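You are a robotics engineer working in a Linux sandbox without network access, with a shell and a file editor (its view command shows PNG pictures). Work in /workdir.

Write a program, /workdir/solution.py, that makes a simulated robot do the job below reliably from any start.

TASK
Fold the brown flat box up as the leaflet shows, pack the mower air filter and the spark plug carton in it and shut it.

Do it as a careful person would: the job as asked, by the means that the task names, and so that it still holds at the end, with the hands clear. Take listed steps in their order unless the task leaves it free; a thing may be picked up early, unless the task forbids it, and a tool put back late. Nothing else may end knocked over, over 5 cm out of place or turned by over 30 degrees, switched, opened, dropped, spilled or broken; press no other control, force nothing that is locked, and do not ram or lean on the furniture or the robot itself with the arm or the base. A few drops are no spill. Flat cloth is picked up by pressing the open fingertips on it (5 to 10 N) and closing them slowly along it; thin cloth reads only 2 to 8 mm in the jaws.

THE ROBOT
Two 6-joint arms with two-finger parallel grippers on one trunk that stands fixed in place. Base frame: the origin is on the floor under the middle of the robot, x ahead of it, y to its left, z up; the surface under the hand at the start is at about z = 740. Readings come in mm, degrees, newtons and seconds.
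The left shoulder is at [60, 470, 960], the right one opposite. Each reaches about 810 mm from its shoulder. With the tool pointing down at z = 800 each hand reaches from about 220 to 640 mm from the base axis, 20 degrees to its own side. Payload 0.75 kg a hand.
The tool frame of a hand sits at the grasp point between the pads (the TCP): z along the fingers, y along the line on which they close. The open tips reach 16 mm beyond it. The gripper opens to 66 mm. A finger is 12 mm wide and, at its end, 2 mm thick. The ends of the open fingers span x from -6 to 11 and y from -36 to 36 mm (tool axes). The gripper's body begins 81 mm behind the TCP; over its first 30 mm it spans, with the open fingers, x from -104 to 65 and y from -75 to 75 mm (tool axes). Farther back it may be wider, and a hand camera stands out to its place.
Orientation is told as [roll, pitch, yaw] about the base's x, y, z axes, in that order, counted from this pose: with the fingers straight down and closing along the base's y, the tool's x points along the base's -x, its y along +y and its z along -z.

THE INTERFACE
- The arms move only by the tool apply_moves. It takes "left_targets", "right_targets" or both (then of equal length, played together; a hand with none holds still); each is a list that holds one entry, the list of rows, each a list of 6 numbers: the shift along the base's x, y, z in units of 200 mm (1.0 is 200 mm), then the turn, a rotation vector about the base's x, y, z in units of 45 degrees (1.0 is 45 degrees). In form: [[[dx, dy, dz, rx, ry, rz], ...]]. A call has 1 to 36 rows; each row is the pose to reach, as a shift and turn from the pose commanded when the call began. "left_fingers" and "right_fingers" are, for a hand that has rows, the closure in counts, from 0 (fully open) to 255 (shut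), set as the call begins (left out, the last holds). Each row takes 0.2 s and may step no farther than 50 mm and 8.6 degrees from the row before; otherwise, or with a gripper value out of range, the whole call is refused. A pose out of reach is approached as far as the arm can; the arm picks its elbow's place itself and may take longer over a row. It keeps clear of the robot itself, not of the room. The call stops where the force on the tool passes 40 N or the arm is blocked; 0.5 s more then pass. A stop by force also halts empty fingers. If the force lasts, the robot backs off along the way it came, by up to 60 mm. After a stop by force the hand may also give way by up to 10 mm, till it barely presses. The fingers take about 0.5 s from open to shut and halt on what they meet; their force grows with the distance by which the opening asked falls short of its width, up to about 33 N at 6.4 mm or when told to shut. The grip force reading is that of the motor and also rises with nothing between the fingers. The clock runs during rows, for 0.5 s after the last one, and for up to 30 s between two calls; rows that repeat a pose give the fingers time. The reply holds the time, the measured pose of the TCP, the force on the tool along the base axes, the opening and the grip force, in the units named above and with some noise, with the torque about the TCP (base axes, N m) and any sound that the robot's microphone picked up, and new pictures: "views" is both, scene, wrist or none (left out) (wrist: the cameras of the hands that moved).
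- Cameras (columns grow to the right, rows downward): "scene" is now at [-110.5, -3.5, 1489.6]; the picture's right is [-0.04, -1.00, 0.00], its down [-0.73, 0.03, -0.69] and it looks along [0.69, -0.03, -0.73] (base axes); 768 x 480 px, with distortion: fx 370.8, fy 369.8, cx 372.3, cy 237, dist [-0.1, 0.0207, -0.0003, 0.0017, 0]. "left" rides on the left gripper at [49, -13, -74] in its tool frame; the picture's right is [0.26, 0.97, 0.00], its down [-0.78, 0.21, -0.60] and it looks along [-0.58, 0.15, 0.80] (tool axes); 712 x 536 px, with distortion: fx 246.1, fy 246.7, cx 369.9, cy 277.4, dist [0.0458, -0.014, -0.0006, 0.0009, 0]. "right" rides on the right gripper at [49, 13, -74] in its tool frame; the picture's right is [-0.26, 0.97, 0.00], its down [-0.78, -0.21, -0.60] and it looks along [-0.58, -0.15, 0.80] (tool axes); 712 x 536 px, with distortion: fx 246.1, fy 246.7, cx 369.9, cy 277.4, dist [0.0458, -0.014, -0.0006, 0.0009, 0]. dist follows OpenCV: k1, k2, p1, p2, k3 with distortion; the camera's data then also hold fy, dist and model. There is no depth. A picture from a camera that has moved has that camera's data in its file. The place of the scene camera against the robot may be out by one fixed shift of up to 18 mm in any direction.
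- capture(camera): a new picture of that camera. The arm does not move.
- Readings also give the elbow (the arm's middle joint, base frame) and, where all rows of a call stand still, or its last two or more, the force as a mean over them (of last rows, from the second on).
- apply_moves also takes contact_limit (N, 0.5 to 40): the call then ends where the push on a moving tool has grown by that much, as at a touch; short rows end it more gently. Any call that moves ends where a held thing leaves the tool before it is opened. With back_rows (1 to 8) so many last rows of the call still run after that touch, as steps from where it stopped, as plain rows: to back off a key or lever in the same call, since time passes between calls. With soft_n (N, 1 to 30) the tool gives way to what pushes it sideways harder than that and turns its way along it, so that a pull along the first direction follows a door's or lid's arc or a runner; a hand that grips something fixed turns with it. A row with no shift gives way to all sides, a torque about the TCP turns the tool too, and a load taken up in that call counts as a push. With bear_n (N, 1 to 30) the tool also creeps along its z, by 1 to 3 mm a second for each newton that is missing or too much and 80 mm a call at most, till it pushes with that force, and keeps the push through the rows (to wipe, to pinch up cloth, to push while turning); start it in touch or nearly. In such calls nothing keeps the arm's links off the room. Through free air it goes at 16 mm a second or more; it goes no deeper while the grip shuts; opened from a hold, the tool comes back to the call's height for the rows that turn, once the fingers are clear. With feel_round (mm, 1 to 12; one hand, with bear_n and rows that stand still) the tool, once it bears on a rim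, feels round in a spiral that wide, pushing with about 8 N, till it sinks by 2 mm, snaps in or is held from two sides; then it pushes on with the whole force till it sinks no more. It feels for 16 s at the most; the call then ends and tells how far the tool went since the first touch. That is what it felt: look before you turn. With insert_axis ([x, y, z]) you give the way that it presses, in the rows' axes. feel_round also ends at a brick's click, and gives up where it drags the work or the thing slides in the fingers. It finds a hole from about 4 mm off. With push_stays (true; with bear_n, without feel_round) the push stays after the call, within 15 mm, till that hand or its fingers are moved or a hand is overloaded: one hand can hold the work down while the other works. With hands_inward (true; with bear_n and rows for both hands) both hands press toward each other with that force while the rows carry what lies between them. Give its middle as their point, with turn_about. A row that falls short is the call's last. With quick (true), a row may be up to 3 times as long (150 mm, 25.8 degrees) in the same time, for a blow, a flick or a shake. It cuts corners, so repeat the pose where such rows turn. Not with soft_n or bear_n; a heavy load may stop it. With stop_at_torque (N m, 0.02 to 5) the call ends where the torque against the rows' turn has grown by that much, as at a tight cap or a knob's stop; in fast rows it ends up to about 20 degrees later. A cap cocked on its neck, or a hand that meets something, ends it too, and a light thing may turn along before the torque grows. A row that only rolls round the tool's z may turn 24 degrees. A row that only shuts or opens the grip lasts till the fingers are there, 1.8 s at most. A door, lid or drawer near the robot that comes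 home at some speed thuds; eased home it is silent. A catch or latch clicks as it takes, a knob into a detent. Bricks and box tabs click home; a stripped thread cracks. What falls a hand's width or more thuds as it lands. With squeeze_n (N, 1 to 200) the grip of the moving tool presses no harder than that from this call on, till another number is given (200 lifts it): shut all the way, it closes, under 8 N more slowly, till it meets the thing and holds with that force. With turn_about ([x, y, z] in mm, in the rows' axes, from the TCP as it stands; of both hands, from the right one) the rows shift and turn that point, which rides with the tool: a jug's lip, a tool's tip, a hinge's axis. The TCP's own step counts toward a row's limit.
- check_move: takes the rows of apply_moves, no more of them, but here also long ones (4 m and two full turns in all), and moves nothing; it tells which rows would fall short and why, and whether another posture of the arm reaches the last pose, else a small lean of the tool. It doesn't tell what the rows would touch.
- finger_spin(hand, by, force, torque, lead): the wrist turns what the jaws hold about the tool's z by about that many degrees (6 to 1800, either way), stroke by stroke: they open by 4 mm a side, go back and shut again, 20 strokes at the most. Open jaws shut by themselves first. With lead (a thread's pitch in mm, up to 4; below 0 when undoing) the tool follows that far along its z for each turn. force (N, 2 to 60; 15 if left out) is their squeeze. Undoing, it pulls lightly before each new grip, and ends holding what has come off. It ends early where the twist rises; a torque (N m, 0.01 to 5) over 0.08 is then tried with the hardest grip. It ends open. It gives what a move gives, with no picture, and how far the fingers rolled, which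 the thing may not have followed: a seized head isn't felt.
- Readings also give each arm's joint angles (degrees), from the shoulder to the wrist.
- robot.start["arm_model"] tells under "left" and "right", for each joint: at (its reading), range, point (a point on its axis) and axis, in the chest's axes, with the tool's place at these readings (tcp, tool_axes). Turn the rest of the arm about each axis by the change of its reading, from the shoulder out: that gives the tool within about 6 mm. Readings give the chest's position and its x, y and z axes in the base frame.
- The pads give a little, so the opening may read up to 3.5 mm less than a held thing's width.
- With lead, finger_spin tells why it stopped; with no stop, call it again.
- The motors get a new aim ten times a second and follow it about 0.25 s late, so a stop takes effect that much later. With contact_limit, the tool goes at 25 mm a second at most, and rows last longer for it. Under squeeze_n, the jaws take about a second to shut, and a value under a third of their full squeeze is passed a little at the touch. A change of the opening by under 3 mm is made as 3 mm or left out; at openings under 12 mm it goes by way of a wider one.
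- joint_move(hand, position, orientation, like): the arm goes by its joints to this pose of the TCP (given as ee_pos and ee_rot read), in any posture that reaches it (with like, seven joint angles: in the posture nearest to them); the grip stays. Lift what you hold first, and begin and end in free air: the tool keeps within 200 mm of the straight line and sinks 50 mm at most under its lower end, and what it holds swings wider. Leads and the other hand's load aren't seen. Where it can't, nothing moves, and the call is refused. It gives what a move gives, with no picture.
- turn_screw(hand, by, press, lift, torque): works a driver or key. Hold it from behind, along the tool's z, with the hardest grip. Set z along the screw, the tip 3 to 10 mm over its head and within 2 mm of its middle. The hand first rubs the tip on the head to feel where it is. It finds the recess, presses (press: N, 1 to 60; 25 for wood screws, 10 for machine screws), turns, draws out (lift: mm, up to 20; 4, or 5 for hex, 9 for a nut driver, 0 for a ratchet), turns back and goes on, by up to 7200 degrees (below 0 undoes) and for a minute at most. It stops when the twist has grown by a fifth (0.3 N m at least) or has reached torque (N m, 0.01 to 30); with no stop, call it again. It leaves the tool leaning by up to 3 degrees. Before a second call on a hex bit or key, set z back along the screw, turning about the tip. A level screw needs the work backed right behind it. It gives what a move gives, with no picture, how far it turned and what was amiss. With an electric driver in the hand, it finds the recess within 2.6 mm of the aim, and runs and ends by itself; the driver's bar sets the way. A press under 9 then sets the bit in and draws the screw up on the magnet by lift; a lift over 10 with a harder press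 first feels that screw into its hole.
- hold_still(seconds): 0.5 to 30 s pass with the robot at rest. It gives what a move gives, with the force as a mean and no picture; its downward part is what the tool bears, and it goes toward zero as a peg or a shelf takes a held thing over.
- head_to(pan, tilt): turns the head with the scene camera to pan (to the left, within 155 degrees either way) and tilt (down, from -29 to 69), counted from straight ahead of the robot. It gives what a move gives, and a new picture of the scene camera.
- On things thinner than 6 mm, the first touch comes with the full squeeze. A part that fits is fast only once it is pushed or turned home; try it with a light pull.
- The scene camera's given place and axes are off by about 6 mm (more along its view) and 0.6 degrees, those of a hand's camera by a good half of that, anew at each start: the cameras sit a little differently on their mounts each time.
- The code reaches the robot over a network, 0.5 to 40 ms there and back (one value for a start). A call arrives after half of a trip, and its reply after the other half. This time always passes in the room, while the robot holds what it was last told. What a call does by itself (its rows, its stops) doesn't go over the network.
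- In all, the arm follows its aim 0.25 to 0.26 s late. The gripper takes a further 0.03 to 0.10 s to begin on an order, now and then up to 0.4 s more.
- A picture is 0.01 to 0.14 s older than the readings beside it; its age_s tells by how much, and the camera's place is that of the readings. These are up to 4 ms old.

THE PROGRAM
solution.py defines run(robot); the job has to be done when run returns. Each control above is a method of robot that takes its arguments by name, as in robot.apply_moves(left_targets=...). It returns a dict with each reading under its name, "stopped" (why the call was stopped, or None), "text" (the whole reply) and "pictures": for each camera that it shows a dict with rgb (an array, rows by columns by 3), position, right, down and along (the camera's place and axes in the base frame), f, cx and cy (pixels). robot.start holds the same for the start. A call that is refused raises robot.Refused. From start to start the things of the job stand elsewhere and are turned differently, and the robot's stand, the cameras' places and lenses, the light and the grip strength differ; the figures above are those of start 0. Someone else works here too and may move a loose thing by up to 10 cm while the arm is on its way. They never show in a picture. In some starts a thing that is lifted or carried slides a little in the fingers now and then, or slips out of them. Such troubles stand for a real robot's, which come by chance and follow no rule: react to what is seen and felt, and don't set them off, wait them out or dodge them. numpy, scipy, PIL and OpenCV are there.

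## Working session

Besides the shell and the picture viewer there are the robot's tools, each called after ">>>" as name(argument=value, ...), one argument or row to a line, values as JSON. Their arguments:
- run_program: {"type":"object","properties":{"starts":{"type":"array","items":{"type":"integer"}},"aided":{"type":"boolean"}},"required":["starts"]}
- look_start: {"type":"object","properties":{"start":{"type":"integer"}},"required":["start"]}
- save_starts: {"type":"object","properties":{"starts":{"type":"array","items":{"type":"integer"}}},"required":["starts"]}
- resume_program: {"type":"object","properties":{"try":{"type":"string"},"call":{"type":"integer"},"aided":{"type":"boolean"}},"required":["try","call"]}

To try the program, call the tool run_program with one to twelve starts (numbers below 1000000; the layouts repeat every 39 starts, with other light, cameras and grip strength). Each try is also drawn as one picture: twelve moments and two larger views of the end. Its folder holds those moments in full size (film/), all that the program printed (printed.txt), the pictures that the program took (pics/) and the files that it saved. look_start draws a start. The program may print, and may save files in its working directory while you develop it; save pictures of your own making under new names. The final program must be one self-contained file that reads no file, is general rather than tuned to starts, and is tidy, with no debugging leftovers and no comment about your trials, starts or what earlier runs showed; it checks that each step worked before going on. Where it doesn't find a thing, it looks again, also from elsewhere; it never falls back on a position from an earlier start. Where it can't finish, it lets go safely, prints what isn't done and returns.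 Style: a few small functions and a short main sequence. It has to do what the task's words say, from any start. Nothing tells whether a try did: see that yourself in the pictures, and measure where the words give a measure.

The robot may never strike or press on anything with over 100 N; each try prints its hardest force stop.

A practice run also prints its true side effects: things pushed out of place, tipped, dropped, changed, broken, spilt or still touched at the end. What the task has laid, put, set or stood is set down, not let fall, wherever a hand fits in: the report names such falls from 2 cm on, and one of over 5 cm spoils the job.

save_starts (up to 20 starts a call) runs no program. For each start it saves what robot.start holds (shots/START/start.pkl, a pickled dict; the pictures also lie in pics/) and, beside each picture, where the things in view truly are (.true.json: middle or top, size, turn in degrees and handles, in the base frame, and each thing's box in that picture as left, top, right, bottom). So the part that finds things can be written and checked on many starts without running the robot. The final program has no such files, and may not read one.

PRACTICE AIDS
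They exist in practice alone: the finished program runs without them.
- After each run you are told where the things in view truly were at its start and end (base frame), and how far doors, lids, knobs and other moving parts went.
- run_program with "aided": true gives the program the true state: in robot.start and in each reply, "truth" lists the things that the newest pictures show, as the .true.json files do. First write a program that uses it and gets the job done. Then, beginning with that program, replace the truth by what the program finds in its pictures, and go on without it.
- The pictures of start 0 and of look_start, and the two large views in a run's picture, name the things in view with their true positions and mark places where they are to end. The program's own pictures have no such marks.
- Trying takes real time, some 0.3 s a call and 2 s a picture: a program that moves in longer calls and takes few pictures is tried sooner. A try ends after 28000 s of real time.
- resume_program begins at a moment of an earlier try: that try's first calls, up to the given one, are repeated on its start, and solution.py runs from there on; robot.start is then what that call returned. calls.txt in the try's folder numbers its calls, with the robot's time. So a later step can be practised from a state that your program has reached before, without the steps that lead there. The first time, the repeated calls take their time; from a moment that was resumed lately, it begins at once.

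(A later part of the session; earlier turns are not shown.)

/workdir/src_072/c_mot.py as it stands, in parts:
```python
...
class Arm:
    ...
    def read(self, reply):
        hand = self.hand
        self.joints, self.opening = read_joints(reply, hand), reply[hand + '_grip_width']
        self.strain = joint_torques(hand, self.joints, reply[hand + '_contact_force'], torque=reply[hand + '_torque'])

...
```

>>> run_program(
  starts=[94,104,105,106,111,113,115,116],
  aided=true,
)

```text
start 94: the program ran to its end; ended at 1748 s after 938 calls; force stops 23, the hardest at 61 N; side effects: none; picture: runs/072_start94/film.png
truly, at the start (base frame, mm): brown flat box middle [450.0, 197.0, 741.0], turned 11.0 degrees; mower air filter middle [615.0, -124.0, 750.0], turned -84.0 degrees; brown flat box inside top [450.0, 199.0, 743.0], turned 11.0 degrees; spark plug carton middle [463.0, -118.0, 751.0], turned 29.0 degrees; brown flat box left side middle [336.0, 174.0, 741.0], turned to 0.0 degrees (shut 90.0, open 0.0); brown flat box left front ear middle [358.0, 69.0, 741.0], turned to -0.0 degrees (shut 90.0, open 0.0); brown flat box left back ear middle [316.0, 278.0, 741.0], turned to 0.0 degrees (shut 90.0, open 0.0); brown flat box front wall middle [471.0, 93.0, 741.0], turned to -0.0 degrees (shut 90.0, open 0.0); brown flat box back wall middle [429.0, 301.0, 741.0], turned to -0.0 degrees (shut 90.0, open 0.0); brown flat box wall top middle [477.0, 65.0, 741.0], turned to -0.0 degrees (shut 90.0, open 0.0); brown flat box inner wall middle [482.0, 38.0, 741.0], turned to 0.0 degrees (shut 90.0, open 0.0); brown flat box left lid wing middle [305.0, 382.0, 741.0], turned to 0.0 degrees (shut 90.0, open 0.0); brown flat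 box right side middle [564.0, 220.0, 741.0], turned to 0.0 degrees (shut 90.0, open 0.0); brown flat box lid middle [409.0, 400.0, 741.0], turned to 0.0 degrees (shut 90.0, open 0.0); brown flat box right front ear middle [585.0, 114.0, 741.0], turned to -0.0 degrees (shut 90.0, open 0.0); brown flat box right back ear middle [543.0, 323.0, 741.0], turned to 0.0 degrees (shut 90.0, open 0.0)
truly, at the end (base frame, mm): brown flat box middle [399.0, 65.0, 742.0], turned 0.0 degrees; mower air filter middle [615.0, -124.0, 750.0], turned -84.0 degrees; brown flat box inside top [399.0, 67.0, 743.0], turned 0.0 degrees; spark plug carton middle [479.0, -338.0, 751.0], turned 89.0 degrees; brown flat box lid middle [398.0, 272.0, 741.0], turned to 0.0 degrees (shut 90.0, open 0.0); brown flat box left lid wing middle [293.0, 275.0, 743.0], turned to 3.4 degrees (shut 90.0, open 0.0); brown flat box lid flap middle [398.0, 369.0, 742.0], turned to 0.2 degrees (shut 90.0, open 0.0); brown flat box right lid wing middle [485.0, 276.0, 760.0], turned to 89.7 degrees (shut 90.0, open 0.0); brown flat box left back ear middle [334.0, 144.0, 767.0], turned to 89.1 degrees (shut 90.0, open 0.0); brown flat box back wall middle [399.0, 171.0, 742.0], turned to -0.0 degrees (shut 90.0, open 0.0); brown flat box right back ear middle [463.0, 144.0, 767.0], turned to 89.2 degrees (shut 90.0, open 0.0); brown flat box left side middle [307.0, 65.0, 766.0], turned to 88.7 degrees (shut 90.0, open 0.0); brown flat box right side middle [491.0, 65.0, 766.0], turned to 88.8 degrees (shut 90.0, open 0.0); brown flat box wall top middle [399.0, -13.0, 791.0], turned to 79.9 degrees (shut 90.0, open 0.0); brown flat box inner wall middle [399.0, -10.0, 768.0], turned to 99.2 degrees (shut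 90.0, open 0.0); brown flat box left front ear middle [336.0, -13.0, 767.0], turned to 89.6 degrees (shut 90.0, open 0.0)
truly, parts that move: brown flat box left side turns from 90 (shut) to 0 (open) degrees: 0 at the start, 0 to 137.5 on the way, 88.7 at the end; brown flat box left front ear turns from 90 (shut) to 0 (open) degrees: -0 at the start, -6.2 to 147.3 on the way, 89.6 at the end; brown flat box left back ear turns from 90 (shut) to 0 (open) degrees: 0 at the start, -6.2 to 154.1 on the way, 89.1 at the end; brown flat box front wall turns from 90 (shut) to 0 (open) degrees: -0 at the start, -1.2 to 93.8 on the way, 89.5 at the end; brown flat box back wall turns from 90 (shut) to 0 (open) degrees: -0 at the start, -1.5 to 0.3 on the way, -0 at the end; brown flat box wall top turns from 90 (shut) to 0 (open) degrees: -0 at the start, -0.1 to 97.2 on the way, 79.9 at the end; brown flat box inner wall turns from 90 (shut) to 0 (open) degrees: 0 at the start, 0 to 107.5 on the way, 99.2 at the end; brown flat box left lid wing turns from 90 (shut) to 0 (open) degrees: 0 at the start, 0 to 4.6 on the way, 3.4 at the end
FAILED Trouble('the wing- does not stay up')

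start 104: the program ran to its end; ended at 786 s after 446 calls; force stops 20, the hardest at 60 N; side effects: none; picture: runs/072_start104/film.png
truly, at the start (base frame, mm): brown flat box middle [327.0, 145.0, 741.0], turned 28.0 degrees; mower air filter middle [495.0, -190.0, 750.0], turned -6.0 degrees; brown flat box inside top [327.0, 147.0, 743.0], turned 28.0 degrees; spark plug carton middle [366.0, -116.0, 751.0], turned 158.0 degrees; brown flat box right side middle [430.0, 200.0, 741.0], turned to 0.0 degrees (shut 90.0, open 0.0); brown flat box right front ear middle [480.0, 104.0, 741.0], turned to -0.0 degrees (shut 90.0, open 0.0); brown flat box front wall middle [377.0, 51.0, 741.0], turned to -0.0 degrees (shut 90.0, open 0.0); brown flat box right back ear middle [381.0, 293.0, 741.0], turned to 0.0 degrees (shut 90.0, open 0.0); brown flat box wall top middle [390.0, 27.0, 741.0], turned to -0.0 degrees (shut 90.0, open 0.0); brown flat box back wall middle [278.0, 239.0, 741.0], turned to -0.0 degrees (shut 90.0, open 0.0); brown flat box inner wall middle [403.0, 2.0, 741.0], turned to -0.0 degrees (shut 90.0, open 0.0); brown flat box left side middle [225.0, 91.0, 741.0], turned to 0.0 degrees (shut 90.0, open 0.0); brown flat box left front ear middle [275.0, -4.0, 741.0], turned to -0.0 degrees (shut 90.0, open 0.0); leaflet middle [651.0, 261.0, 873.0], turned -90.0 degrees; brown flat box right lid wing middle [323.0, 381.0, 741.0], turned to 0.0 degrees (shut 90.0, open 0.0); brown flat box lid middle [231.0, 329.0, 741.0], turned to -0.0 degrees (shut 90.0, open 0.0)
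truly, at the end (base frame, mm): brown flat box middle [402.0, 187.0, 742.0], turned -5.0 degrees; mower air filter middle [495.0, -190.0, 750.0], turned -6.0 degrees; brown flat box inside top [402.0, 189.0, 743.0], turned -5.0 degrees; spark plug carton middle [488.0, -332.0, 751.0], turned 89.0 degrees; brown flat box left side middle [286.0, 198.0, 742.0], turned to 0.4 degrees (shut 90.0, open 0.0); brown flat box right side middle [497.0, 178.0, 766.0], turned to 80.4 degrees (shut 90.0, open 0.0); brown flat box back wall middle [412.0, 293.0, 742.0], turned to -0.0 degrees (shut 90.0, open 0.0); brown flat box front wall middle [392.0, 81.0, 742.0], turned to 0.0 degrees (shut 90.0, open 0.0); brown flat box left back ear middle [296.0, 303.0, 742.0], turned to 0.3 degrees (shut 90.0, open 0.0); brown flat box left front ear middle [277.0, 91.0, 742.0], turned to 0.1 degrees (shut 90.0, open 0.0); brown flat box right back ear middle [507.0, 284.0, 766.0], turned to -0.3 degrees (shut 90.0, open 0.0); brown flat box wall top middle [390.0, 53.0, 742.0], turned to -0.0 degrees (shut 90.0, open 0.0); brown flat box right front ear middle [488.0, 71.0, 766.0], turned to -0.3 degrees (shut 90.0, open 0.0); brown flat box inner wall middle [387.0, 26.0, 742.0], turned to -0.0 degrees (shut 90.0, open 0.0); brown flat box lid middle [421.0, 393.0, 741.0], turned to 0.0 degrees (shut 90.0, open 0.0); brown flat box left lid wing middle [316.0, 406.0, 742.0], turned to 0.0 degrees (shut 90.0, open 0.0)
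truly, parts that move: brown flat box right side turns from 90 (shut) to 0 (open) degrees: 0 at the start, 0 to 138.3 on the way, 80.4 at the end; brown flat box right front ear turns from 90 (shut) to 0 (open) degrees: -0 at the start, -7.9 to -0 on the way, -0.3 at the end; brown flat box front wall turns from 90 (shut) to 0 (open) degrees: -0 at the start, -0 to 0.1 on the way, 0 at the end; brown flat box right back ear turns from 90 (shut) to 0 (open) degrees: 0 at the start, -7.9 to 0 on the way, -0.3 at the end; brown flat box wall top turns from 90 (shut) to 0 (open) degrees: -0 at the start, -0 to -0 on the way, -0 at the end; brown flat box back wall turns from 90 (shut) to 0 (open) degrees: -0 at the start, -0 to 0.1 on the way, -0 at the end; brown flat box inner wall turns from 90 (shut) to 0 (open) degrees: -0 at the start, -0 to -0 on the way, -0 at the end; brown flat box left side turns from 90 (shut) to 0 (open) degrees: 0 at the start, 0 to 0.8 on the way, 0.4 at the end
FAILED Trouble('the side- does not stay up')

start 105: the program ran to its end; ended at 1483 s after 726 calls; force stops 0; side effects: none; picture: runs/072_start105/film.png
truly, at the start (base frame, mm): brown flat box middle [436.0, 105.0, 741.0], turned 3.0 degrees; mower air filter middle [484.0, -247.0, 750.0], turned -113.0 degrees; brown flat box inside top [436.0, 106.0, 743.0], turned 3.0 degrees; spark plug carton middle [373.0, -165.0, 751.0], turned 48.0 degrees; brown flat box left side middle [320.0, 98.0, 741.0], turned to 0.0 degrees (shut 90.0, open 0.0); brown flat box left front ear middle [326.0, -9.0, 741.0], turned to -0.0 degrees (shut 90.0, open 0.0); brown flat box front wall middle [442.0, -1.0, 741.0], turned to -0.0 degrees (shut 90.0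, open 0.0); brown flat box left back ear middle [314.0, 204.0, 741.0], turned to 0.0 degrees (shut 90.0, open 0.0); brown flat box wall top middle [444.0, -29.0, 741.0], turned to -0.0 degrees (shut 90.0, open 0.0); brown flat box back wall middle [430.0, 211.0, 741.0], turned to -0.0 degrees (shut 90.0, open 0.0); brown flat box inner wall middle [445.0, -57.0, 741.0], turned to 0.0 degrees (shut 90.0, open 0.0); brown flat box right side middle [552.0, 111.0, 741.0], turned to 0.0 degrees (shut 90.0, open 0.0); brown flat box right front ear middle [558.0, 4.0, 741.0], turned to -0.0 degrees (shut 90.0, open 0.0); brown flat box left lid wing middle [318.0, 309.0, 741.0], turned to 0.0 degrees (shut 90.0, open 0.0); brown flat box right back ear middle [545.0, 217.0, 741.0], turned to 0.0 degrees (shut 90.0, open 0.0); brown flat box lid middle [424.0, 312.0, 741.0], turned to 0.0 degrees (shut 90.0, open 0.0)
truly, at the end (base frame, mm): brown flat box middle [370.0, 34.0, 741.0], turned -3.0 degrees; mower air filter middle [389.0, 43.0, 753.0], turned -93.0 degrees; brown flat box inside top [370.0, 36.0, 743.0], turned -3.0 degrees; brown flat box back wall middle [374.0, 117.0, 766.0], turned to 87.5 degrees (shut 90.0, open 0.0); brown flat box right back ear middle [437.0, 110.0, 765.0], turned to 89.5 degrees (shut 90.0, open 0.0); brown flat box wall top middle [366.0, -44.0, 791.0], turned to 89.7 degrees (shut 90.0, open 0.0); brown flat box lid middle [370.0, 42.0, 789.0], turned to 93.6 degrees (shut 90.0, open 0.0); brown flat box front wall middle [366.0, -47.0, 766.0], turned to 89.4 degrees (shut 90.0, open 0.0); brown flat box left lid wing middle [284.0, 43.0, 770.0], turned to 92.2 degrees (shut 90.0, open 0.0); brown flat box inner wall middle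 [366.0, -40.0, 766.0], turned to 89.4 degrees (shut 90.0, open 0.0); brown flat box lid flap middle [367.0, -36.0, 767.0], turned to 86.1 degrees (shut 90.0, open 0.0); brown flat box right front ear middle [428.0, -47.0, 765.0], turned to 89.6 degrees (shut 90.0, open 0.0); brown flat box left side middle [278.0, 39.0, 766.0], turned to 89.4 degrees (shut 90.0, open 0.0)
truly, parts that move: brown flat box left side turns from 90 (shut) to 0 (open) degrees: 0 at the start, 0 to 136.1 on the way, 89.4 at the end; brown flat box left front ear turns from 90 (shut) to 0 (open) degrees: -0 at the start, -3.4 to 147.8 on the way, 89.6 at the end; brown flat box front wall turns from 90 (shut) to 0 (open) degrees: -0 at the start, -2.3 to 93.2 on the way, 89.4 at the end; brown flat box left back ear turns from 90 (shut) to 0 (open) degrees: 0 at the start, -3.3 to 154.9 on the way, 90.1 at the end; brown flat box wall top turns from 90 (shut) to 0 (open) degrees: -0 at the start, -0.1 to 98.7 on the way, 89.7 at the end; brown flat box back wall turns from 90 (shut) to 0 (open) degrees: -0 at the start, -0.9 to 90.5 on the way, 87.5 at the end; brown flat box inner wall turns from 90 (shut) to 0 (open) degrees: 0 at the start, 0 to 103 on the way, 89.4 at the end; brown flat box right side turns from 90 (shut) to 0 (open) degrees: 0 at the start, 0 to 140.4 on the way, 91.2 at the end
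done

start 106: the program ran to its end; ended at 1588 s after 788 calls; force stops 0; side effects: none; picture: runs/072_start106/film.png
truly, at the start (base frame, mm): brown flat box middle [420.0, 160.0, 741.0], turned 4.0 degrees; mower air filter middle [461.0, -182.0, 750.0], turned 152.0 degrees; brown flat box inside top [419.0, 162.0, 743.0], turned 4.0 degrees; spark plug carton middle [340.0, -144.0, 751.0], turned -68.0 degrees; brown flat box left side middle [304.0, 153.0, 741.0], turned to 0.0 degrees (shut 90.0, open 0.0); brown flat box left back ear middle [297.0, 258.0, 741.0], turned to 0.0 degrees (shut 90.0, open 0.0); brown flat box left front ear middle [311.0, 45.0, 741.0], turned to -0.0 degrees (shut 90.0, open 0.0); brown flat box inner wall middle [431.0, -1.0, 741.0], turned to 0.0 degrees (shut 90.0, open 0.0); brown flat box back wall middle [412.0, 266.0, 741.0], turned to -0.0 degrees (shut 90.0, open 0.0); brown flat box wall top middle [429.0, 27.0, 741.0], turned to -0.0 degrees (shut 90.0, open 0.0); brown flat box front wall middle [427.0, 54.0, 741.0], turned to -0.0 degrees (shut 90.0, open 0.0); brown flat box left lid wing middle [300.0, 363.0, 741.0], turned to 0.0 degrees (shut 90.0, open 0.0); brown flat box right side middle [536.0, 168.0, 741.0], turned to 0.0 degrees (shut 90.0, open 0.0); brown flat box lid middle [405.0, 367.0, 741.0], turned to 0.0 degrees (shut 90.0, open 0.0); brown flat box right back ear middle [528.0, 274.0, 741.0], turned to 0.0 degrees (shut 90.0, open 0.0); brown flat box right front ear middle [543.0, 61.0, 741.0], turned to -0.0 degrees (shut 90.0, open 0.0)
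truly, at the end (base frame, mm): brown flat box middle [369.0, 33.0, 741.0], turned -2.0 degrees; mower air filter middle [392.0, 38.0, 753.0], turned 87.0 degrees; brown flat box inside top [369.0, 34.0, 743.0], turned -2.0 degrees; brown flat box back wall middle [372.0, 115.0, 766.0], turned to 87.6 degrees (shut 90.0, open 0.0); brown flat box right back ear middle [435.0, 109.0, 765.0], turned to 89.5 degrees (shut 90.0, open 0.0); brown flat box lid middle [369.0, 40.0, 788.0], turned to 94.4 degrees (shut 90.0, open 0.0); brown flat box wall top middle [366.0, -46.0, 791.0], turned to 89.2 degrees (shut 90.0, open 0.0); brown flat box front wall middle [366.0, -49.0, 766.0], turned to 89.4 degrees (shut 90.0, open 0.0); brown flat box left lid wing middle [283.0, 40.0, 769.0], turned to 93.5 degrees (shut 90.0, open 0.0); brown flat box inner wall middle [366.0, -42.0, 766.0], turned to 90.0 degrees (shut 90.0, open 0.0); brown flat box left side middle [277.0, 36.0, 766.0], turned to 89.5 degrees (shut 90.0, open 0.0); brown flat box right front ear middle [428.0, -48.0, 765.0], turned to 89.6 degrees (shut 90.0, open 0.0); brown flat box lid flap middle [367.0, -37.0, 765.0], turned to 85.3 degrees (shut 90.0, open 0.0)
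truly, parts that move: brown flat box left side turns from 90 (shut) to 0 (open) degrees: 0 at the start, 0 to 141.4 on the way, 89.5 at the end; brown flat box left back ear turns from 90 (shut) to 0 (open) degrees: 0 at the start, -14.2 to 154.7 on the way, 90.1 at the end; brown flat box left front ear turns from 90 (shut) to 0 (open) degrees: -0 at the start, -14.2 to 146.6 on the way, 89.6 at the end; brown flat box inner wall turns from 90 (shut) to 0 (open) degrees: 0 at the start, 0 to 108.1 on the way, 90 at the end; brown flat box back wall turns from 90 (shut) to 0 (open) degrees: -0 at the start, -1.3 to 90.5 on the way, 87.6 at the end; brown flat box wall top turns from 90 (shut) to 0 (open) degrees: -0 at the start, -0.1 to 98.6 on the way, 89.2 at the end; brown flat box front wall turns from 90 (shut) to 0 (open) degrees: -0 at the start, -2.6 to 92.7 on the way, 89.4 at the end; brown flat box left lid wing turns from 90 (shut) to 0 (open) degrees: 0 at the start, 0 to 158.6 on the way, 93.5 at the end
done

start 111: the program ran to its end; ended at 1646 s after 864 calls; force stops 25, the hardest at 68 N; side effects: none; picture: runs/072_start111/film.png
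truly, at the start (base frame, mm): brown flat box middle [381.0, 98.0, 741.0], turned 7.0 degrees; mower air filter middle [511.0, -191.0, 750.0], turned 162.0 degrees; brown flat box inside top [381.0, 100.0, 743.0], turned 7.0 degrees; spark plug carton middle [367.0, -178.0, 751.0], turned -71.0 degrees; brown flat box back wall middle [369.0, 204.0, 741.0], turned to -0.0 degrees (shut 90.0, open 0.0); brown flat box right back ear middle [484.0, 217.0, 741.0], turned to 0.0 degrees (shut 90.0, open 0.0); brown flat box right side middle [497.0, 112.0, 741.0], turned to 0.0 degrees (shut 90.0, open 0.0); brown flat box left back ear middle [254.0, 190.0, 741.0], turned to 0.0 degrees (shut 90.0, open 0.0); brown flat box lid middle [357.0, 304.0, 741.0], turned to 0.0 degrees (shut 90.0, open 0.0); brown flat box left side middle [266.0, 85.0, 741.0], turned to 0.0 degrees (shut 90.0, open 0.0); brown flat box right lid wing middle [462.0, 319.0, 741.0], turned to 0.0 degrees (shut 90.0, open 0.0); brown flat box front wall middle [393.0, -7.0, 741.0], turned to -0.0 degrees (shut 90.0, open 0.0); brown flat box left lid wing middle [252.0, 295.0, 741.0], turned to 0.0 degrees (shut 90.0, open 0.0); brown flat box wall top middle [397.0, -35.0, 741.0], turned to -0.0 degrees (shut 90.0, open 0.0); brown flat box right front ear middle [509.0, 5.0, 741.0], turned to -0.0 degrees (shut 90.0, open 0.0); brown flat box left front ear middle [278.0, -22.0, 741.0], turned to -0.0 degrees (shut 90.0, open 0.0)
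truly, at the end (base frame, mm): brown flat box middle [405.0, 62.0, 742.0], turned 3.0 degrees; mower air filter middle [511.0, -191.0, 750.0], turned 162.0 degrees; brown flat box inside top [405.0, 64.0, 743.0], turned 3.0 degrees; spark plug carton middle [487.0, -335.0, 751.0], turned -91.0 degrees; brown flat box lid middle [393.0, 269.0, 741.0], turned to 0.0 degrees (shut 90.0, open 0.0); brown flat box left lid wing middle [287.0, 267.0, 742.0], turned to 0.3 degrees (shut 90.0, open 0.0); brown flat box lid flap middle [387.0, 366.0, 742.0], turned to 0.2 degrees (shut 90.0, open 0.0); brown flat box right lid wing middle [478.0, 277.0, 760.0], turned to 93.5 degrees (shut 90.0, open 0.0); brown flat box left back ear middle [336.0, 137.0, 767.0], turned to 89.7 degrees (shut 90.0, open 0.0); brown flat box back wall middle [399.0, 169.0, 741.0], turned to -0.0 degrees (shut 90.0, open 0.0); brown flat box right back ear middle [465.0, 145.0, 766.0], turned to 88.5 degrees (shut 90.0, open 0.0); brown flat box left side middle [313.0, 57.0, 766.0], turned to 88.7 degrees (shut 90.0, open 0.0); brown flat box right side middle [496.0, 68.0, 766.0], turned to 89.0 degrees (shut 90.0, open 0.0); brown flat box wall top middle [409.0, -16.0, 791.0], turned to 80.0 degrees (shut 90.0, open 0.0); brown flat box inner wall middle [409.0, -12.0, 768.0], turned to 99.0 degrees (shut 90.0, open 0.0); brown flat box left front ear middle [346.0, -19.0, 767.0], turned to 89.6 degrees (shut 90.0, open 0.0)
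truly, parts that move: brown flat box back wall turns from 90 (shut) to 0 (open) degrees: -0 at the start, -1.5 to 1.3 on the way, -0 at the end; brown flat box right back ear turns from 90 (shut) to 0 (open) degrees: 0 at the start, -6.3 to 150.4 on the way, 88.5 at the end; brown flat box right side turns from 90 (shut) to 0 (open) degrees: 0 at the start, 0 to 137.6 on the way, 89 at the end; brown flat box left back ear turns from 90 (shut) to 0 (open) degrees: 0 at the start, -16.5 to 155.2 on the way, 89.7 at the end; brown flat box lid turns from 90 (shut) to 0 (open) degrees: 0 at the start, -0.5 to 0.2 on the way, 0 at the end; brown flat box left side turns from 90 (shut) to 0 (open) degrees: 0 at the start, 0 to 142.1 on the way, 88.7 at the end; brown flat box right lid wing turns from 90 (shut) to 0 (open) degrees: 0 at the start, 0 to 156.6 on the way, 93.5 at the end; brown flat box front wall turns from 90 (shut) to 0 (open) degrees: -0 at the start, -4.2 to 93.4 on the way, 89.5 at the end
FAILED Trouble('the wing- does not stay up')

start 113: the program ran to its end; ended at 1588 s after 807 calls; force stops 26, the hardest at 63 N; side effects: none; picture: runs/072_start113/film.png
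truly, at the start (base frame, mm): brown flat box middle [399.0, 118.0, 741.0], turned -10.0 degrees; mower air filter middle [489.0, -144.0, 750.0], turned -6.0 degrees; brown flat box inside top [399.0, 119.0, 743.0], turned -10.0 degrees; spark plug carton middle [402.0, -239.0, 751.0], turned 9.0 degrees; brown flat box left side middle [285.0, 137.0, 741.0], turned to 0.0 degrees (shut 90.0, open 0.0); brown flat box left front ear middle [266.0, 32.0, 741.0], turned to -0.0 degrees (shut 90.0, open 0.0); brown flat box front wall middle [381.0, 13.0, 741.0], turned to -0.0 degrees (shut 90.0, open 0.0); brown flat box inner wall middle [371.0, -42.0, 741.0], turned to 0.0 degrees (shut 90.0, open 0.0); brown flat box left back ear middle [303.0, 242.0, 741.0], turned to 0.0 degrees (shut 90.0, open 0.0); brown flat box back wall middle [417.0, 222.0, 741.0], turned to -0.0 degrees (shut 90.0, open 0.0); brown flat box wall top middle [376.0, -15.0, 741.0], turned to -0.0 degrees (shut 90.0, open 0.0); brown flat box right side middle [513.0, 98.0, 741.0], turned to 0.0 degrees (shut 90.0, open 0.0); brown flat box right front ear middle [495.0, -8.0, 741.0], turned to -0.0 degrees (shut 90.0, open 0.0); brown flat box right back ear middle [531.0, 202.0, 741.0], turned to 0.0 degrees (shut 90.0, open 0.0); brown flat box left lid wing middle [331.0, 343.0, 741.0], turned to 0.0 degrees (shut 90.0, open 0.0); brown flat box lid middle [435.0, 322.0, 741.0], turned to 0.0 degrees (shut 90.0, open 0.0)
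truly, at the end (base frame, mm): brown flat box middle [403.0, 70.0, 742.0], turned 2.0 degrees; mower air filter middle [301.0, -330.0, 750.0], turned 92.0 degrees; brown flat box inside top [403.0, 72.0, 743.0], turned 2.0 degrees; spark plug carton middle [491.0, -327.0, 751.0], turned -89.0 degrees; brown flat box lid middle [396.0, 277.0, 741.0], turned to 0.0 degrees (shut 90.0, open 0.0); brown flat box left lid wing middle [291.0, 277.0, 744.0], turned to 9.0 degrees (shut 90.0, open 0.0); brown flat box lid flap middle [393.0, 374.0, 742.0], turned to 0.2 degrees (shut 90.0, open 0.0); brown flat box right lid wing middle [483.0, 283.0, 760.0], turned to 91.4 degrees (shut 90.0, open 0.0); brown flat box left back ear middle [336.0, 146.0, 767.0], turned to 89.9 degrees (shut 90.0, open 0.0); brown flat box back wall middle [400.0, 176.0, 742.0], turned to -0.0 degrees (shut 90.0, open 0.0); brown flat box right back ear middle [465.0, 151.0, 766.0], turned to 89.1 degrees (shut 90.0, open 0.0); brown flat box left side middle [311.0, 67.0, 766.0], turned to 88.7 degrees (shut 90.0, open 0.0); brown flat box right side middle [495.0, 73.0, 766.0], turned to 89.1 degrees (shut 90.0, open 0.0); brown flat box wall top middle [406.0, -8.0, 791.0], turned to 80.2 degrees (shut 90.0, open 0.0); leaflet middle [682.0, 228.0, 873.0], turned -94.0 degrees; brown flat box inner wall middle [406.0, -5.0, 768.0], turned to 98.9 degrees (shut 90.0, open 0.0)
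truly, parts that move: brown flat box left side turns from 90 (shut) to 0 (open) degrees: 0 at the start, 0 to 137.9 on the way, 88.7 at the end; brown flat box left front ear turns from 90 (shut) to 0 (open) degrees: -0 at the start, -7.1 to 147 on the way, 89.6 at the end; brown flat box front wall turns from 90 (shut) to 0 (open) degrees: -0 at the start, -1.5 to 93.6 on the way, 89.5 at the end; brown flat box inner wall turns from 90 (shut) to 0 (open) degrees: 0 at the start, 0 to 106 on the way, 98.9 at the end; brown flat box left back ear turns from 90 (shut) to 0 (open) degrees: 0 at the start, -7.1 to 152.4 on the way, 89.9 at the end; brown flat box back wall turns from 90 (shut) to 0 (open) degrees: -0 at the start, -1.1 to 0.5 on the way, -0 at the end; brown flat box wall top turns from 90 (shut) to 0 (open) degrees: -0 at the start, -0.1 to 98 on the way, 80.2 at the end; brown flat box right side turns from 90 (shut) to 0 (open) degrees: 0 at the start, 0 to 135.8 on the way, 89.1 at the end
FAILED Trouble('the wing- does not stay up')

start 115: the program ran to its end; ended at 1508 s after 746 calls; force stops 0; side effects: none; picture: runs/072_start115/film.png
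truly, at the start (base frame, mm): brown flat box middle [445.0, 82.0, 741.0], turned -4.0 degrees; mower air filter middle [323.0, -274.0, 750.0], turned 23.0 degrees; brown flat box inside top [445.0, 84.0, 743.0], turned -4.0 degrees; spark plug carton middle [477.0, -244.0, 751.0], turned 70.0 degrees; brown flat box left side middle [329.0, 89.0, 741.0], turned to 0.0 degrees (shut 90.0, open 0.0); brown flat box left back ear middle [336.0, 195.0, 741.0], turned to 0.0 degrees (shut 90.0, open 0.0); brown flat box inner wall middle [435.0, -79.0, 741.0], turned to 0.0 degrees (shut 90.0, open 0.0); brown flat box back wall middle [452.0, 188.0, 741.0], turned to -0.0 degrees (shut 90.0, open 0.0); brown flat box wall top middle [437.0, -52.0, 741.0], turned to -0.0 degrees (shut 90.0, open 0.0); brown flat box left front ear middle [323.0, -18.0, 741.0], turned to -0.0 degrees (shut 90.0, open 0.0); brown flat box left lid wing middle [352.0, 299.0, 741.0], turned to 0.0 degrees (shut 90.0, open 0.0); brown flat box front wall middle [438.0, -24.0, 741.0], turned to -0.0 degrees (shut 90.0, open 0.0); brown flat box lid middle [458.0, 289.0, 741.0], turned to 0.0 degrees (shut 90.0, open 0.0); brown flat box right side middle [561.0, 75.0, 741.0], turned to 0.0 degrees (shut 90.0, open 0.0); brown flat box right back ear middle [567.0, 180.0, 741.0], turned to 0.0 degrees (shut 90.0, open 0.0); brown flat box right front ear middle [554.0, -32.0, 741.0], turned to -0.0 degrees (shut 90.0, open 0.0)
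truly, at the end (base frame, mm): brown flat box middle [371.0, 33.0, 741.0], turned -2.0 degrees; brown flat box inside top [371.0, 35.0, 743.0], turned -2.0 degrees; spark plug carton middle [332.0, 41.0, 754.0], turned 88.0 degrees; brown flat box back wall middle [374.0, 116.0, 766.0], turned to 87.7 degrees (shut 90.0, open 0.0); brown flat box right back ear middle [438.0, 110.0, 766.0], turned to 89.5 degrees (shut 90.0, open 0.0); brown flat box wall top middle [368.0, -45.0, 791.0], turned to 90.5 degrees (shut 90.0, open 0.0); brown flat box lid middle [371.0, 40.0, 787.0], turned to 94.6 degrees (shut 90.0, open 0.0); brown flat box front wall middle [368.0, -48.0, 766.0], turned to 89.4 degrees (shut 90.0, open 0.0); brown flat box left lid wing middle [285.0, 41.0, 768.0], turned to 91.9 degrees (shut 90.0, open 0.0); brown flat box inner wall middle [368.0, -41.0, 766.0], turned to 88.6 degrees (shut 90.0, open 0.0); brown flat box right front ear middle [431.0, -47.0, 766.0], turned to 89.6 degrees (shut 90.0, open 0.0); brown flat box lid flap middle [369.0, -37.0, 764.0], turned to 85.1 degrees (shut 90.0, open 0.0); brown flat box left side middle [279.0, 36.0, 766.0], turned to 89.6 degrees (shut 90.0, open 0.0)
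truly, parts that move: brown flat box left side turns from 90 (shut) to 0 (open) degrees: 0 at the start, 0 to 142.2 on the way, 89.6 at the end; brown flat box left back ear turns from 90 (shut) to 0 (open) degrees: 0 at the start, -16.7 to 154.2 on the way, 90.1 at the end; brown flat box inner wall turns from 90 (shut) to 0 (open) degrees: 0 at the start, 0 to 108.5 on the way, 88.6 at the end; brown flat box back wall turns from 90 (shut) to 0 (open) degrees: -0 at the start, -1.3 to 90.5 on the way, 87.7 at the end; brown flat box wall top turns from 90 (shut) to 0 (open) degrees: -0 at the start, -0.1 to 98.5 on the way, 90.5 at the end; brown flat box left front ear turns from 90 (shut) to 0 (open) degrees: -0 at the start, -16.7 to 145.9 on the way, 89.6 at the end; brown flat box left lid wing turns from 90 (shut) to 0 (open) degrees: 0 at the start, 0 to 155.6 on the way, 91.9 at the end; brown flat box front wall turns from 90 (shut) to 0 (open) degrees: -0 at the start, -2.7 to 92.8 on the way, 89.4 at the end
done

start 116: the program ran to its end; ended at 1584 s after 840 calls; force stops 33, the hardest at 63 N; side effects: none; picture: runs/072_start116/film.png
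truly, at the start (base frame, mm): brown flat box middle [349.0, 74.0, 741.0], turned 15.0 degrees; mower air filter middle [522.0, -163.0, 750.0], turned -54.0 degrees; brown flat box inside top [348.0, 76.0, 743.0], turned 15.0 degrees; spark plug carton middle [376.0, -250.0, 751.0], turned 92.0 degrees; brown flat box back wall middle [321.0, 177.0, 741.0], turned to -0.0 degrees (shut 90.0, open 0.0); brown flat box front wall middle [376.0, -29.0, 741.0], turned to -0.0 degrees (shut 90.0, open 0.0); brown flat box left side middle [236.0, 44.0, 741.0], turned to 0.0 degrees (shut 90.0, open 0.0); brown flat box right side middle [461.0, 104.0, 741.0], turned to 0.0 degrees (shut 90.0, open 0.0); brown flat box wall top middle [383.0, -56.0, 741.0], turned to -0.0 degrees (shut 90.0, open 0.0); brown flat box left back ear middle [209.0, 146.0, 741.0], turned to 0.0 degrees (shut 90.0, open 0.0); brown flat box left front ear middle [264.0, -60.0, 741.0], turned to -0.0 degrees (shut 90.0, open 0.0); brown flat box right back ear middle [433.0, 206.0, 741.0], turned to 0.0 degrees (shut 90.0, open 0.0); brown flat box right front ear middle [488.0, 0.0, 741.0], turned to -0.0 degrees (shut 90.0, open 0.0); brown flat box inner wall middle [390.0, -82.0, 741.0], turned to 0.0 degrees (shut 90.0, open 0.0); brown flat box lid middle [295.0, 274.0, 741.0], turned to 0.0 degrees (shut 90.0, open 0.0); brown flat box left lid wing middle [192.0, 250.0, 741.0], turned to 0.0 degrees (shut 90.0, open 0.0)
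truly, at the end (base frame, mm): brown flat box middle [397.0, 69.0, 742.0], turned 0.0 degrees; mower air filter middle [522.0, -163.0, 750.0], turned -54.0 degrees; brown flat box inside top [397.0, 71.0, 743.0], turned 0.0 degrees; spark plug carton middle [493.0, -334.0, 751.0], turned 90.0 degrees; brown flat box lid middle [396.0, 276.0, 741.0], turned to 0.0 degrees (shut 90.0, open 0.0); brown flat box left lid wing middle [290.0, 279.0, 742.0], turned to 0.2 degrees (shut 90.0, open 0.0); brown flat box right lid wing middle [483.0, 280.0, 760.0], turned to 91.8 degrees (shut 90.0, open 0.0); brown flat box lid flap middle [396.0, 373.0, 742.0], turned to 0.2 degrees (shut 90.0, open 0.0); brown flat box left back ear middle [332.0, 147.0, 767.0], turned to 89.6 degrees (shut 90.0, open 0.0); brown flat box back wall middle [397.0, 175.0, 742.0], turned to -0.0 degrees (shut 90.0, open 0.0); brown flat box right back ear middle [460.0, 148.0, 765.0], turned to 89.2 degrees (shut 90.0, open 0.0); brown flat box left side middle [305.0, 69.0, 766.0], turned to 88.7 degrees (shut 90.0, open 0.0); brown flat box right side middle [488.0, 70.0, 766.0], turned to 91.0 degrees (shut 90.0, open 0.0); brown flat box wall top middle [398.0, -9.0, 791.0], turned to 80.4 degrees (shut 90.0, open 0.0); brown flat box inner wall middle [398.0, -6.0, 768.0], turned to 98.7 degrees (shut 90.0, open 0.0); brown flat box left front ear middle [335.0, -10.0, 767.0], turned to 89.6 degrees (shut 90.0, open 0.0)
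truly, parts that move: brown flat box back wall turns from 90 (shut) to 0 (open) degrees: -0 at the start, -0.7 to 0.4 on the way, -0 at the end; brown flat box front wall turns from 90 (shut) to 0 (open) degrees: -0 at the start, -1.3 to 92.8 on the way, 89.5 at the end; brown flat box left side turns from 90 (shut) to 0 (open) degrees: 0 at the start, 0 to 139.7 on the way, 88.7 at the end; brown flat box right side turns from 90 (shut) to 0 (open) degrees: 0 at the start, 0 to 137.8 on the way, 91 at the end; brown flat box wall top turns from 90 (shut) to 0 (open) degrees: -0 at the start, -0.1 to 97.5 on the way, 80.4 at the end; brown flat box left back ear turns from 90 (shut) to 0 (open) degrees: 0 at the start, -10.7 to 151.1 on the way, 89.6 at the end; brown flat box left front ear turns from 90 (shut) to 0 (open) degrees: -0 at the start, -10.8 to 144.2 on the way, 89.6 at the end; brown flat box right back ear turns from 90 (shut) to 0 (open) degrees: 0 at the start, -6.8 to 150.2 on the way, 89.2 at the end
FAILED Trouble('the wing- does not stay up')
```

```bash
cd /workdir && cat dev/l2.sh && diff src_067/f_fold.py src/f_fold.py; grep -n "STATE before\|LOOK\|STOP" runs/072_start104/log.txt | cut -c1-200 | head -70
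```

```text
#!/bin/bash
# l2.sh run [all]: short log
f=$(ls -d /workdir/runs/$1*/log.txt)
for g in $f; do echo "== $g"; if [ -n "$2" ]; then sed -n "/$2/,/${3:-ZZZZ}/p" $g | sed 's/\. / /g;s/\.\]/]/g;s/  */ /g' | cut -c1-200; else grep -v '^  [lr] \|^    \|^  File' $g | sed 's/  */ /g;s/ cpu.*//;s/STATE before/>/;s/ real.*//' | cut -c1-200; fi; done
110c110
<     squeeze = (16 if flat else 13) + extra / 2
---
>     squeeze = 13 + extra / 2
115,116c115,116
<         arm.contact = tip(opening, -flip)
<         return crease @ placed(tool_frame([sind(lean), 0, -cosd(lean)], flip * X), arm.contact, [-inset - 2, 0, CARD / 2])
---
>         arm.contact, point = tip(opening, -flip), [-inset - 2, 0, CARD / 2]
>         return crease @ placed(tool_frame([sind(lean), 0, -cosd(lean)], flip * X), arm.contact, point)
120c120,121
<     rig.move('left', standing(lean, span), fingers=span - 6, squeeze_n=squeeze, speed=3, **bearing(force + extra))
---
>     rig.move('left', standing(lean, span), fingers=width + 1 if low else span - 6, squeeze_n=squeeze, speed=3,
>              **bearing(force + extra))
125a127,128
>         if low and step == 0:
>             opening = width + 1
142c145
<     rig.move('left', raised(upright), raised(shifted(upright, crease[:3, 0] * (inset - 60)), OVERVIEW))
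---
>     rig.move('left', raised(upright), raised(shifted(upright, crease[:3, 0] * (inset - 95)), OVERVIEW))
213c216,217
<     """Raises the wings to a right angle and the flap less far, so that it will wedge behind the front wall."""
---
>     """Raises the wings past a right angle, so that they will clear the sides, and the flap less far, so that it will
>     wedge behind the front wall."""
215c219
<     crease_up(rig, 'wing+', 221, 41.3, 89)
---
>     crease_up(rig, 'wing+', 221, 41.3, 94)
217c221
<     crease_up(rig, 'wing-', 221, 41.3, 89)
---
>     crease_up(rig, 'wing-', 221, 41.3, 94)
1:STATE before survey  call 0 clock 0.0 real 0
18:STATE before clear_space  call 29 clock 65.6 real 65
22:STATE before carry spark plug carton call 32 clock 65.6 real 68
37:STATE before fold_sides  call 47 clock 94.6 real 96
38:STATE before slide_box 324.6252725822466 200 call 47 clock 94.6 real 96
47:LOOK [6, 7] ok 225/1 117/29 [332.2 192.7  29.1]  | TRUE B[335, 192, 742]29  cpu 0.3
48:STATE before pinch side+ 0 49.2 141.66666666666669 0 call 57 clock 111.0 real 114
59:LOOK [8, 9] ok 231/1 139/14 [328.  191.1  28.8] side+=10 | TRUE B[330, 191, 742]29  cpu 2.4
60:STATE before pinch side+ 0 49.2 141.66666666666669 2 call 70 clock 133.2 real 141
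75:LOOK [10, 11] ok 225/2 149/13 [324.7 189.3  28.7] side+=27 | TRUE B[327, 189, 742]28  cpu 2.5
76:STATE before pinch side+ 0 49.2 141.66666666666669 4 call 87 clock 164.3 real 181
86:STOP stopped in row 2 (left hand): the held thing left the tool; the commanded pose is now the measured one
95:LOOK [12, 13] ok 213/5 135/2 [320.6 185.4  29.3] side+=69 | TRUE B[323, 185, 742]29  cpu 2.4
96:STATE before pinch side+ 0 49.2 141.66666666666669 6 call 110 clock 211.3 real 241
112:LOOK [14, 15] ok 215/3 147/2 [327.  186.4  29.5] side+=79 | TRUE B[329, 186, 742]29  cpu 2.8
113:STATE before pinch side+ 0 49.2 146.66666666666669 6 call 128 clock 241.6 real 279
130:LOOK [16, 17] ok 225/2 152/0 [328.6 188.4  29.8] side+=83 | TRUE B[331, 188, 742]30  cpu 2.5
131:STATE before slide_box 386.9648764641233 200 call 149 clock 275.0 real 330
139:LOOK [18, 19] ok 336/1 149/4 [388.  198.6   0.9]  | TRUE B[390, 198, 742]1  cpu 0.3
140:STATE before pinch side- 0 49.2 141.66666666666669 0 call 159 clock 291.5 real 346
146:STOP stopped in row 5 (left hand): the force on the tool passed its limit at 46 N (the readings are from after the stop); the commanded pose is now the mea
153:LOOK [20, 21] ok 331/2 151/4 [397.4 195.8   1.4] side-=0 | TRUE B[399, 195, 742]1  cpu 2.3
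154:STATE before pinch side- 0 49.2 141.66666666666669 2 call 173 clock 314.7 real 377
160:STOP stopped in row 4 (left hand): the force on the tool passed its limit at 44 N (the readings are from after the stop); the commanded pose is now the mea
167:LOOK [22, 23] ok 335/1 154/6 [402.1 192.2   1.6] side-=0 | TRUE B[404, 191, 742]1  cpu 2.5
168:STATE before pinch side- 0 49.2 141.66666666666669 4 call 187 clock 339.0 real 407
174:STOP stopped in row 4 (left hand): the force on the tool passed its limit at 44 N (the readings are from after the stop); the commanded pose is now the mea
181:LOOK [24, 25] ok 343/1 153/6 [402.4 191.    1.1] side-=1 | TRUE B[404, 190, 742]1  cpu 2.4
182:STATE before pinch side- 0 49.2 141.66666666666669 6 call 201 clock 364.1 real 437
188:STOP stopped in row 4 (left hand): the force on the tool passed its limit at 57 N (the readings are from after the stop); the commanded pose is now the mea
195:LOOK [26, 27] ok 335/3 155/6 [400.2 192.1   0.3] side-=-0 | TRUE B[402, 191, 742]0  cpu 2.2
196:STATE before pinch side- 0 49.2 141.66666666666669 6 call 216 clock 390.7 real 467
202:STOP stopped in row 4 (left hand): the force on the tool passed its limit at 42 N (the readings are from after the stop); the commanded pose is now the mea
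209:LOOK [28, 29] ok 333/2 154/6 [403.6 190.5  -0. ] side-=0 | TRUE B[405, 190, 742]0  cpu 2.2
210:STATE before pinch side- 0 49.2 141.66666666666669 6 call 230 clock 415.3 real 496
216:STOP stopped in row 4 (left hand): the force on the tool passed its limit at 44 N (the readings are from after the stop); the commanded pose is now the mea
223:LOOK [30, 31] ok 335/2 149/6 [401.4 192.3  -0.7] side-=-0 | TRUE B[403, 191, 742]-1  cpu 2.0
224:STATE before pinch side- 0 49.2 141.66666666666669 6 call 244 clock 439.9 real 521
230:STOP stopped in row 4 (left hand): the force on the tool passed its limit at 56 N (the readings are from after the stop); the commanded pose is now the mea
237:LOOK [32, 33] ok 322/2 154/6 [398.5 189.9  -1.5] side-=1 | TRUE B[401, 189, 742]-2  cpu 2.4
238:STATE before pinch side- 0 49.2 141.66666666666669 6 call 258 clock 464.6 real 551
244:STOP stopped in row 4 (left hand): the force on the tool passed its limit at 53 N (the readings are from after the stop); the commanded pose is now the mea
251:LOOK [34, 35] ok 321/2 154/6 [399.8 190.4  -2. ] side-=0 | TRUE B[402, 189, 742]-2  cpu 2.1
252:STATE before pinch side- 0 49.2 141.66666666666669 6 call 272 clock 489.4 real 577
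258:STOP stopped in row 5 (left hand): the force on the tool passed its limit at 59 N (the readings are from after the stop); the commanded pose is now the mea
265:LOOK [36, 37] ok 322/2 156/6 [398.7 191.2  -2.9] side-=0 | TRUE B[401, 190, 742]-3  cpu 1.8
266:STATE before pinch side- 0 49.2 141.66666666666669 6 call 287 clock 515.1 real 608
272:STOP stopped in row 4 (left hand): the force on the tool passed its limit at 53 N (the readings are from after the stop); the commanded pose is now the mea
279:LOOK [38, 39] ok 324/2 156/6 [397.3 191.5  -3.5] side-=0 | TRUE B[399, 190, 742]-4  cpu 1.7
280:STATE before pinch side- 0 49.2 141.66666666666669 6 call 301 clock 539.3 real 640
286:STOP stopped in row 4 (left hand): the force on the tool passed its limit at 42 N (the readings are from after the stop); the commanded pose is now the mea
293:LOOK [40, 41] ok 332/1 153/7 [400.9 188.7  -3.4] side-=0 | TRUE B[403, 187, 742]-3  cpu 1.8
294:STATE before pinch side- 0 49.2 141.66666666666669 6 call 315 clock 563.2 real 670
300:STOP stopped in row 4 (left hand): the force on the tool passed its limit at 47 N (the readings are from after the stop); the commanded pose is now the mea
307:LOOK [42, 43] ok 331/1 156/6 [400.2 189.5  -4.2] side-=0 | TRUE B[402, 188, 742]-4  cpu 1.9
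308:STATE before pinch side- 0 49.2 141.66666666666669 6 call 329 clock 587.3 real 701
314:STOP stopped in row 4 (left hand): the force on the tool passed its limit at 40 N (the readings are from after the stop); the commanded pose is now the mea
321:LOOK [44, 45] ok 335/1 159/6 [398.8 191.8  -4.7] side-=0 | TRUE B[401, 191, 742]-5  cpu 1.6
322:STATE before pinch side- 0 49.2 141.66666666666669 6 call 344 clock 612.4 real 731
328:STOP stopped in row 4 (left hand): the force on the tool passed its limit at 52 N (the readings are from after the stop); the commanded pose is now the mea
335:LOOK [46, 47] ok 335/2 156/6 [401.4 191.3  -4.6] side-=0 | TRUE B[403, 190, 742]-5  cpu 1.5
336:STATE before pinch side- 0 49.2 141.66666666666669 6 call 358 clock 636.5 real 761
342:STOP stopped in row 4 (left hand): the force on the tool passed its limit at 42 N (the readings are from after the stop); the commanded pose is now the mea
349:LOOK [48, 49] ok 337/1 153/7 [400.7 191.2  -4.3] side-=0 | TRUE B[402, 190, 742]-4  cpu 1.4
350:STATE before pinch side- 0 49.2 141.66666666666669 6 call 372 clock 660.5 real 790
356:STOP stopped in row 4 (left hand): the force on the tool passed its limit at 46 N (the readings are from after the stop); the commanded pose is now the mea
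363:LOOK [50, 51] ok 333/2 158/6 [401.2 190.4  -4.6] side-=-0 | TRUE B[403, 189, 741]-5  cpu 1.7
364:STATE before pinch side- 0 49.2 141.66666666666669 6 call 387 clock 685.2 real 824
370:STOP stopped in row 4 (left hand): the force on the tool passed its limit at 40 N (the readings are from after the stop); the commanded pose is now the mea
377:LOOK [52, 53] ok 332/1 156/6 [400.9 191.9  -4.9] side-=0 | TRUE B[403, 190, 742]-5  cpu 1.7
```

```bash
cd /workdir && python3 - <<'E'
import re
L=open('runs/072_start104/log.txt').read().splitlines()
idx=[i for i,l in enumerate(L) if 'STATE before pinch side-' in l]
for i in idx[:2]+idx[5:6]:
    for l in L[i:i+18]:
        print(l[:190])
        if l.startswith('LOOK'): break
E
```

```text
STATE before pinch side- 0 49.2 141.66666666666669 0 call 159 clock 291.5 real 346
  l [-145.   -1.   30.] [-79.  -1.  34.] e [ 1. -1.  1.] P 0 F [-0. -1.  3.] w 65.8 t 296 
  l [-146.   -0.    6.] [-81.  -1.   9.] e [ 0. -0.  1.] P 0 F [ 1. -2.  4.] w 65.8 t 297 
  l [-148.    1.    0.] [-82.   1.   3.] e [-1.  1.  1.] P 0 F [-0.  1.  8.] w 65.8 t 298 
  l [-148.    1.   -0.] [-82.   1.   3.] e [-1.  1.  0.] P 24 F [ 4. -4. 24.] w 65.5 t 300 
  l [-144.    1.    0.] [-86.   1.   3.] e [-4.  1.  0.] P 24 F [-3.  1. 16.] w 57.7 g 13 t 301 B[387, 198, 741]1 side+=81.5
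STOP stopped in row 5 (left hand): the force on the tool passed its limit at 46 N (the readings are from after the stop); the commanded pose is now the mea
  l [-143.   -0.   11.] [-84.  -0.   3.] e [0. 0. 0.] P 0 F [ 2. -2.  7.] w 59.8 t 302 B[390, 197, 741]1
  l [-133.    0.   17.] [-87.   0.   3.] e [-3.  1. -2.] P 20 F [-10.   9.  26.] w 48.3 t 304 B[389, 196, 741]1
  l [-128.   -0.   18.] [-80.  -0.   3.] e [-1. -0. -1.] P 7 F [-7.  4.  5.] w 49.7 t 309 B[394, 196, 741]1
  l [-138.   -2.   18.] [-74.  -2.   3.] e [ 6. -2. -1.] P 7 F [ 4. -1.  9.] w 65.5 t 310 B[400, 195, 741]1
  l [-152.   -1.   35.] [-88.  -2.  19.] e [ 2. -1. -5.] P 0 F [ 3. -3. -4.] w 65.8 t 312 B[399, 195, 742]1
  l [-69.  -1. 173.] [ -3.  -2. 174.] e [ 3. -1.  4.] P 0 F [-6.  4. -1.] w 65.8 t 315 
LOOK [20, 21] ok 331/2 151/4 [397.4 195.8   1.4] side-=0 | TRUE B[399, 195, 742]1  cpu 2.3
STATE before pinch side- 0 49.2 141.66666666666669 2 call 173 clock 314.7 real 377
  l [-146.   -1.   31.] [-80.  -1.  35.] e [ 1. -1.  2.] P 0 F [ 1. -1.  2.] w 65.8 t 320 
  l [-147.    0.    6.] [-81.   0.   9.] e [-1.  0.  0.] P 0 F [ 1. -1.  3.] w 65.8 t 321 
  l [-146.    2.    0.] [-81.   2.   4.] e [0. 2. 1.] P 0 F [0. 1. 7.] w 65.8 t 322 
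  l [-146.    2.   -0.] [-82.   3.   3.] e [-0.  2.  0.] P 26 F [ 6. -3. 19.] w 64.8 t 324 
  l [-143.    3.   -0.] [-86.   3.   2.] e [-4.  3. -0.] P 26 F [-2. -1. 16.] w 57.0 g 12 t 325 B[398, 195, 741]1
STOP stopped in row 4 (left hand): the force on the tool passed its limit at 44 N (the readings are from after the stop); the commanded pose is now the mea
  l [-142.    1.    9.] [-84.   2.   3.] e [0. 0. 0.] P 0 F [ 2. -2.  8.] w 58.8 t 327 B[400, 194, 741]1
  l [-131.   -0.   17.] [-86.  -0.   3.] e [-2. -0. -2.] P 20 F [-10.  10.  25.] w 46.9 t 328 B[401, 193, 741]1
  l [-126.   -2.   18.] [-80.  -2.   3.] e [ 0. -2. -1.] P 7 F [-6.  3.  6.] w 48.6 t 333 B[406, 192, 741]2
  l [-144.   -2.   18.] [-80.  -2.   3.] e [ 9. -4. -1.] P 7 F [ 7. -3. 12.] w 65.5 t 335 
  l [-152.   -3.   30.] [-88.  -3.  15.] e [ 2. -3. -9.] P 0 F [ 1. -0. -4.] w 65.5 t 336 B[404, 191, 742]1
  l [-70.  -1. 172.] [ -5.  -1. 173.] e [ 2. -1.  2.] P 0 F [-5.  5. -2.] w 65.5 t 339 
LOOK [22, 23] ok 335/1 154/6 [402.1 192.2   1.6] side-=0 | TRUE B[404, 191, 742]1  cpu 2.5
STATE before pinch side- 0 49.2 141.66666666666669 6 call 230 clock 415.3 real 496
  l [-146.    1.   33.] [-80.   1.  37.] e [1. 1. 4.] P 0 F [ 2. -1.  3.] w 65.8 t 420 
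  l [-147.    1.    6.] [-81.   1.   9.] e [-0.  1.  0.] P 0 F [ 0. -2.  2.] w 65.8 t 422 
  l [-147.    0.    0.] [-81.   0.   3.] e [-1.  0.  0.] P 0 F [1. 0. 9.] w 65.8 t 423 
  l [-147.    0.   -0.] [-83.   1.   3.] e [-1.  0.  0.] P 30 F [ 6. -6. 21.] w 64.8 t 425 
  l [-144.    1.   -0.] [-86.   1.   2.] e [-4.  1. -0.] P 30 F [-2. -3. 23.] w 58.4 g 14 t 426 B[403, 189, 741]0
STOP stopped in row 4 (left hand): the force on the tool passed its limit at 44 N (the readings are from after the stop); the commanded pose is now the mea
  l [-143.   -1.   10.] [-85.  -0.   3.] e [0. 0. 0.] P 0 F [ 3. -4. -1.] w 58.8 t 427 B[405, 189, 742]0
  l [-134.    1.   17.] [-89.   1.   3.] e [-5.  1. -2.] P 20 F [-11.   7.  23.] w 47.2 t 429 B[405, 188, 741]0
  l [-130.   -0.   18.] [-83.  -0.   3.] e [-3. -0. -0.] P 7 F [-6.  4.  4.] w 49.0 t 434 B[410, 188, 741]0
  l [-152.    4.   19.] [-88.   4.   3.] e [ 8. -4. -1.] P 7 F [ 8. -4. 10.] w 65.8 t 436 B[406, 191, 741]0
  l [-153.   -2.   32.] [-89.  -1.  16.] e [ 1. -1. -8.] P 0 F [ 5. -3. -3.] w 65.8 t 437 B[403, 191, 742]-1
  l [-67.  -1. 172.] [ -1.  -2. 173.] e [ 5. -2.  2.] P 0 F [-6.  6. -2.] w 65.8 t 440 
LOOK [30, 31] ok 335/2 149/6 [401.4 192.3  -0.7] side-=-0 | TRUE B[403, 191, 742]-1  cpu 2.0
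```

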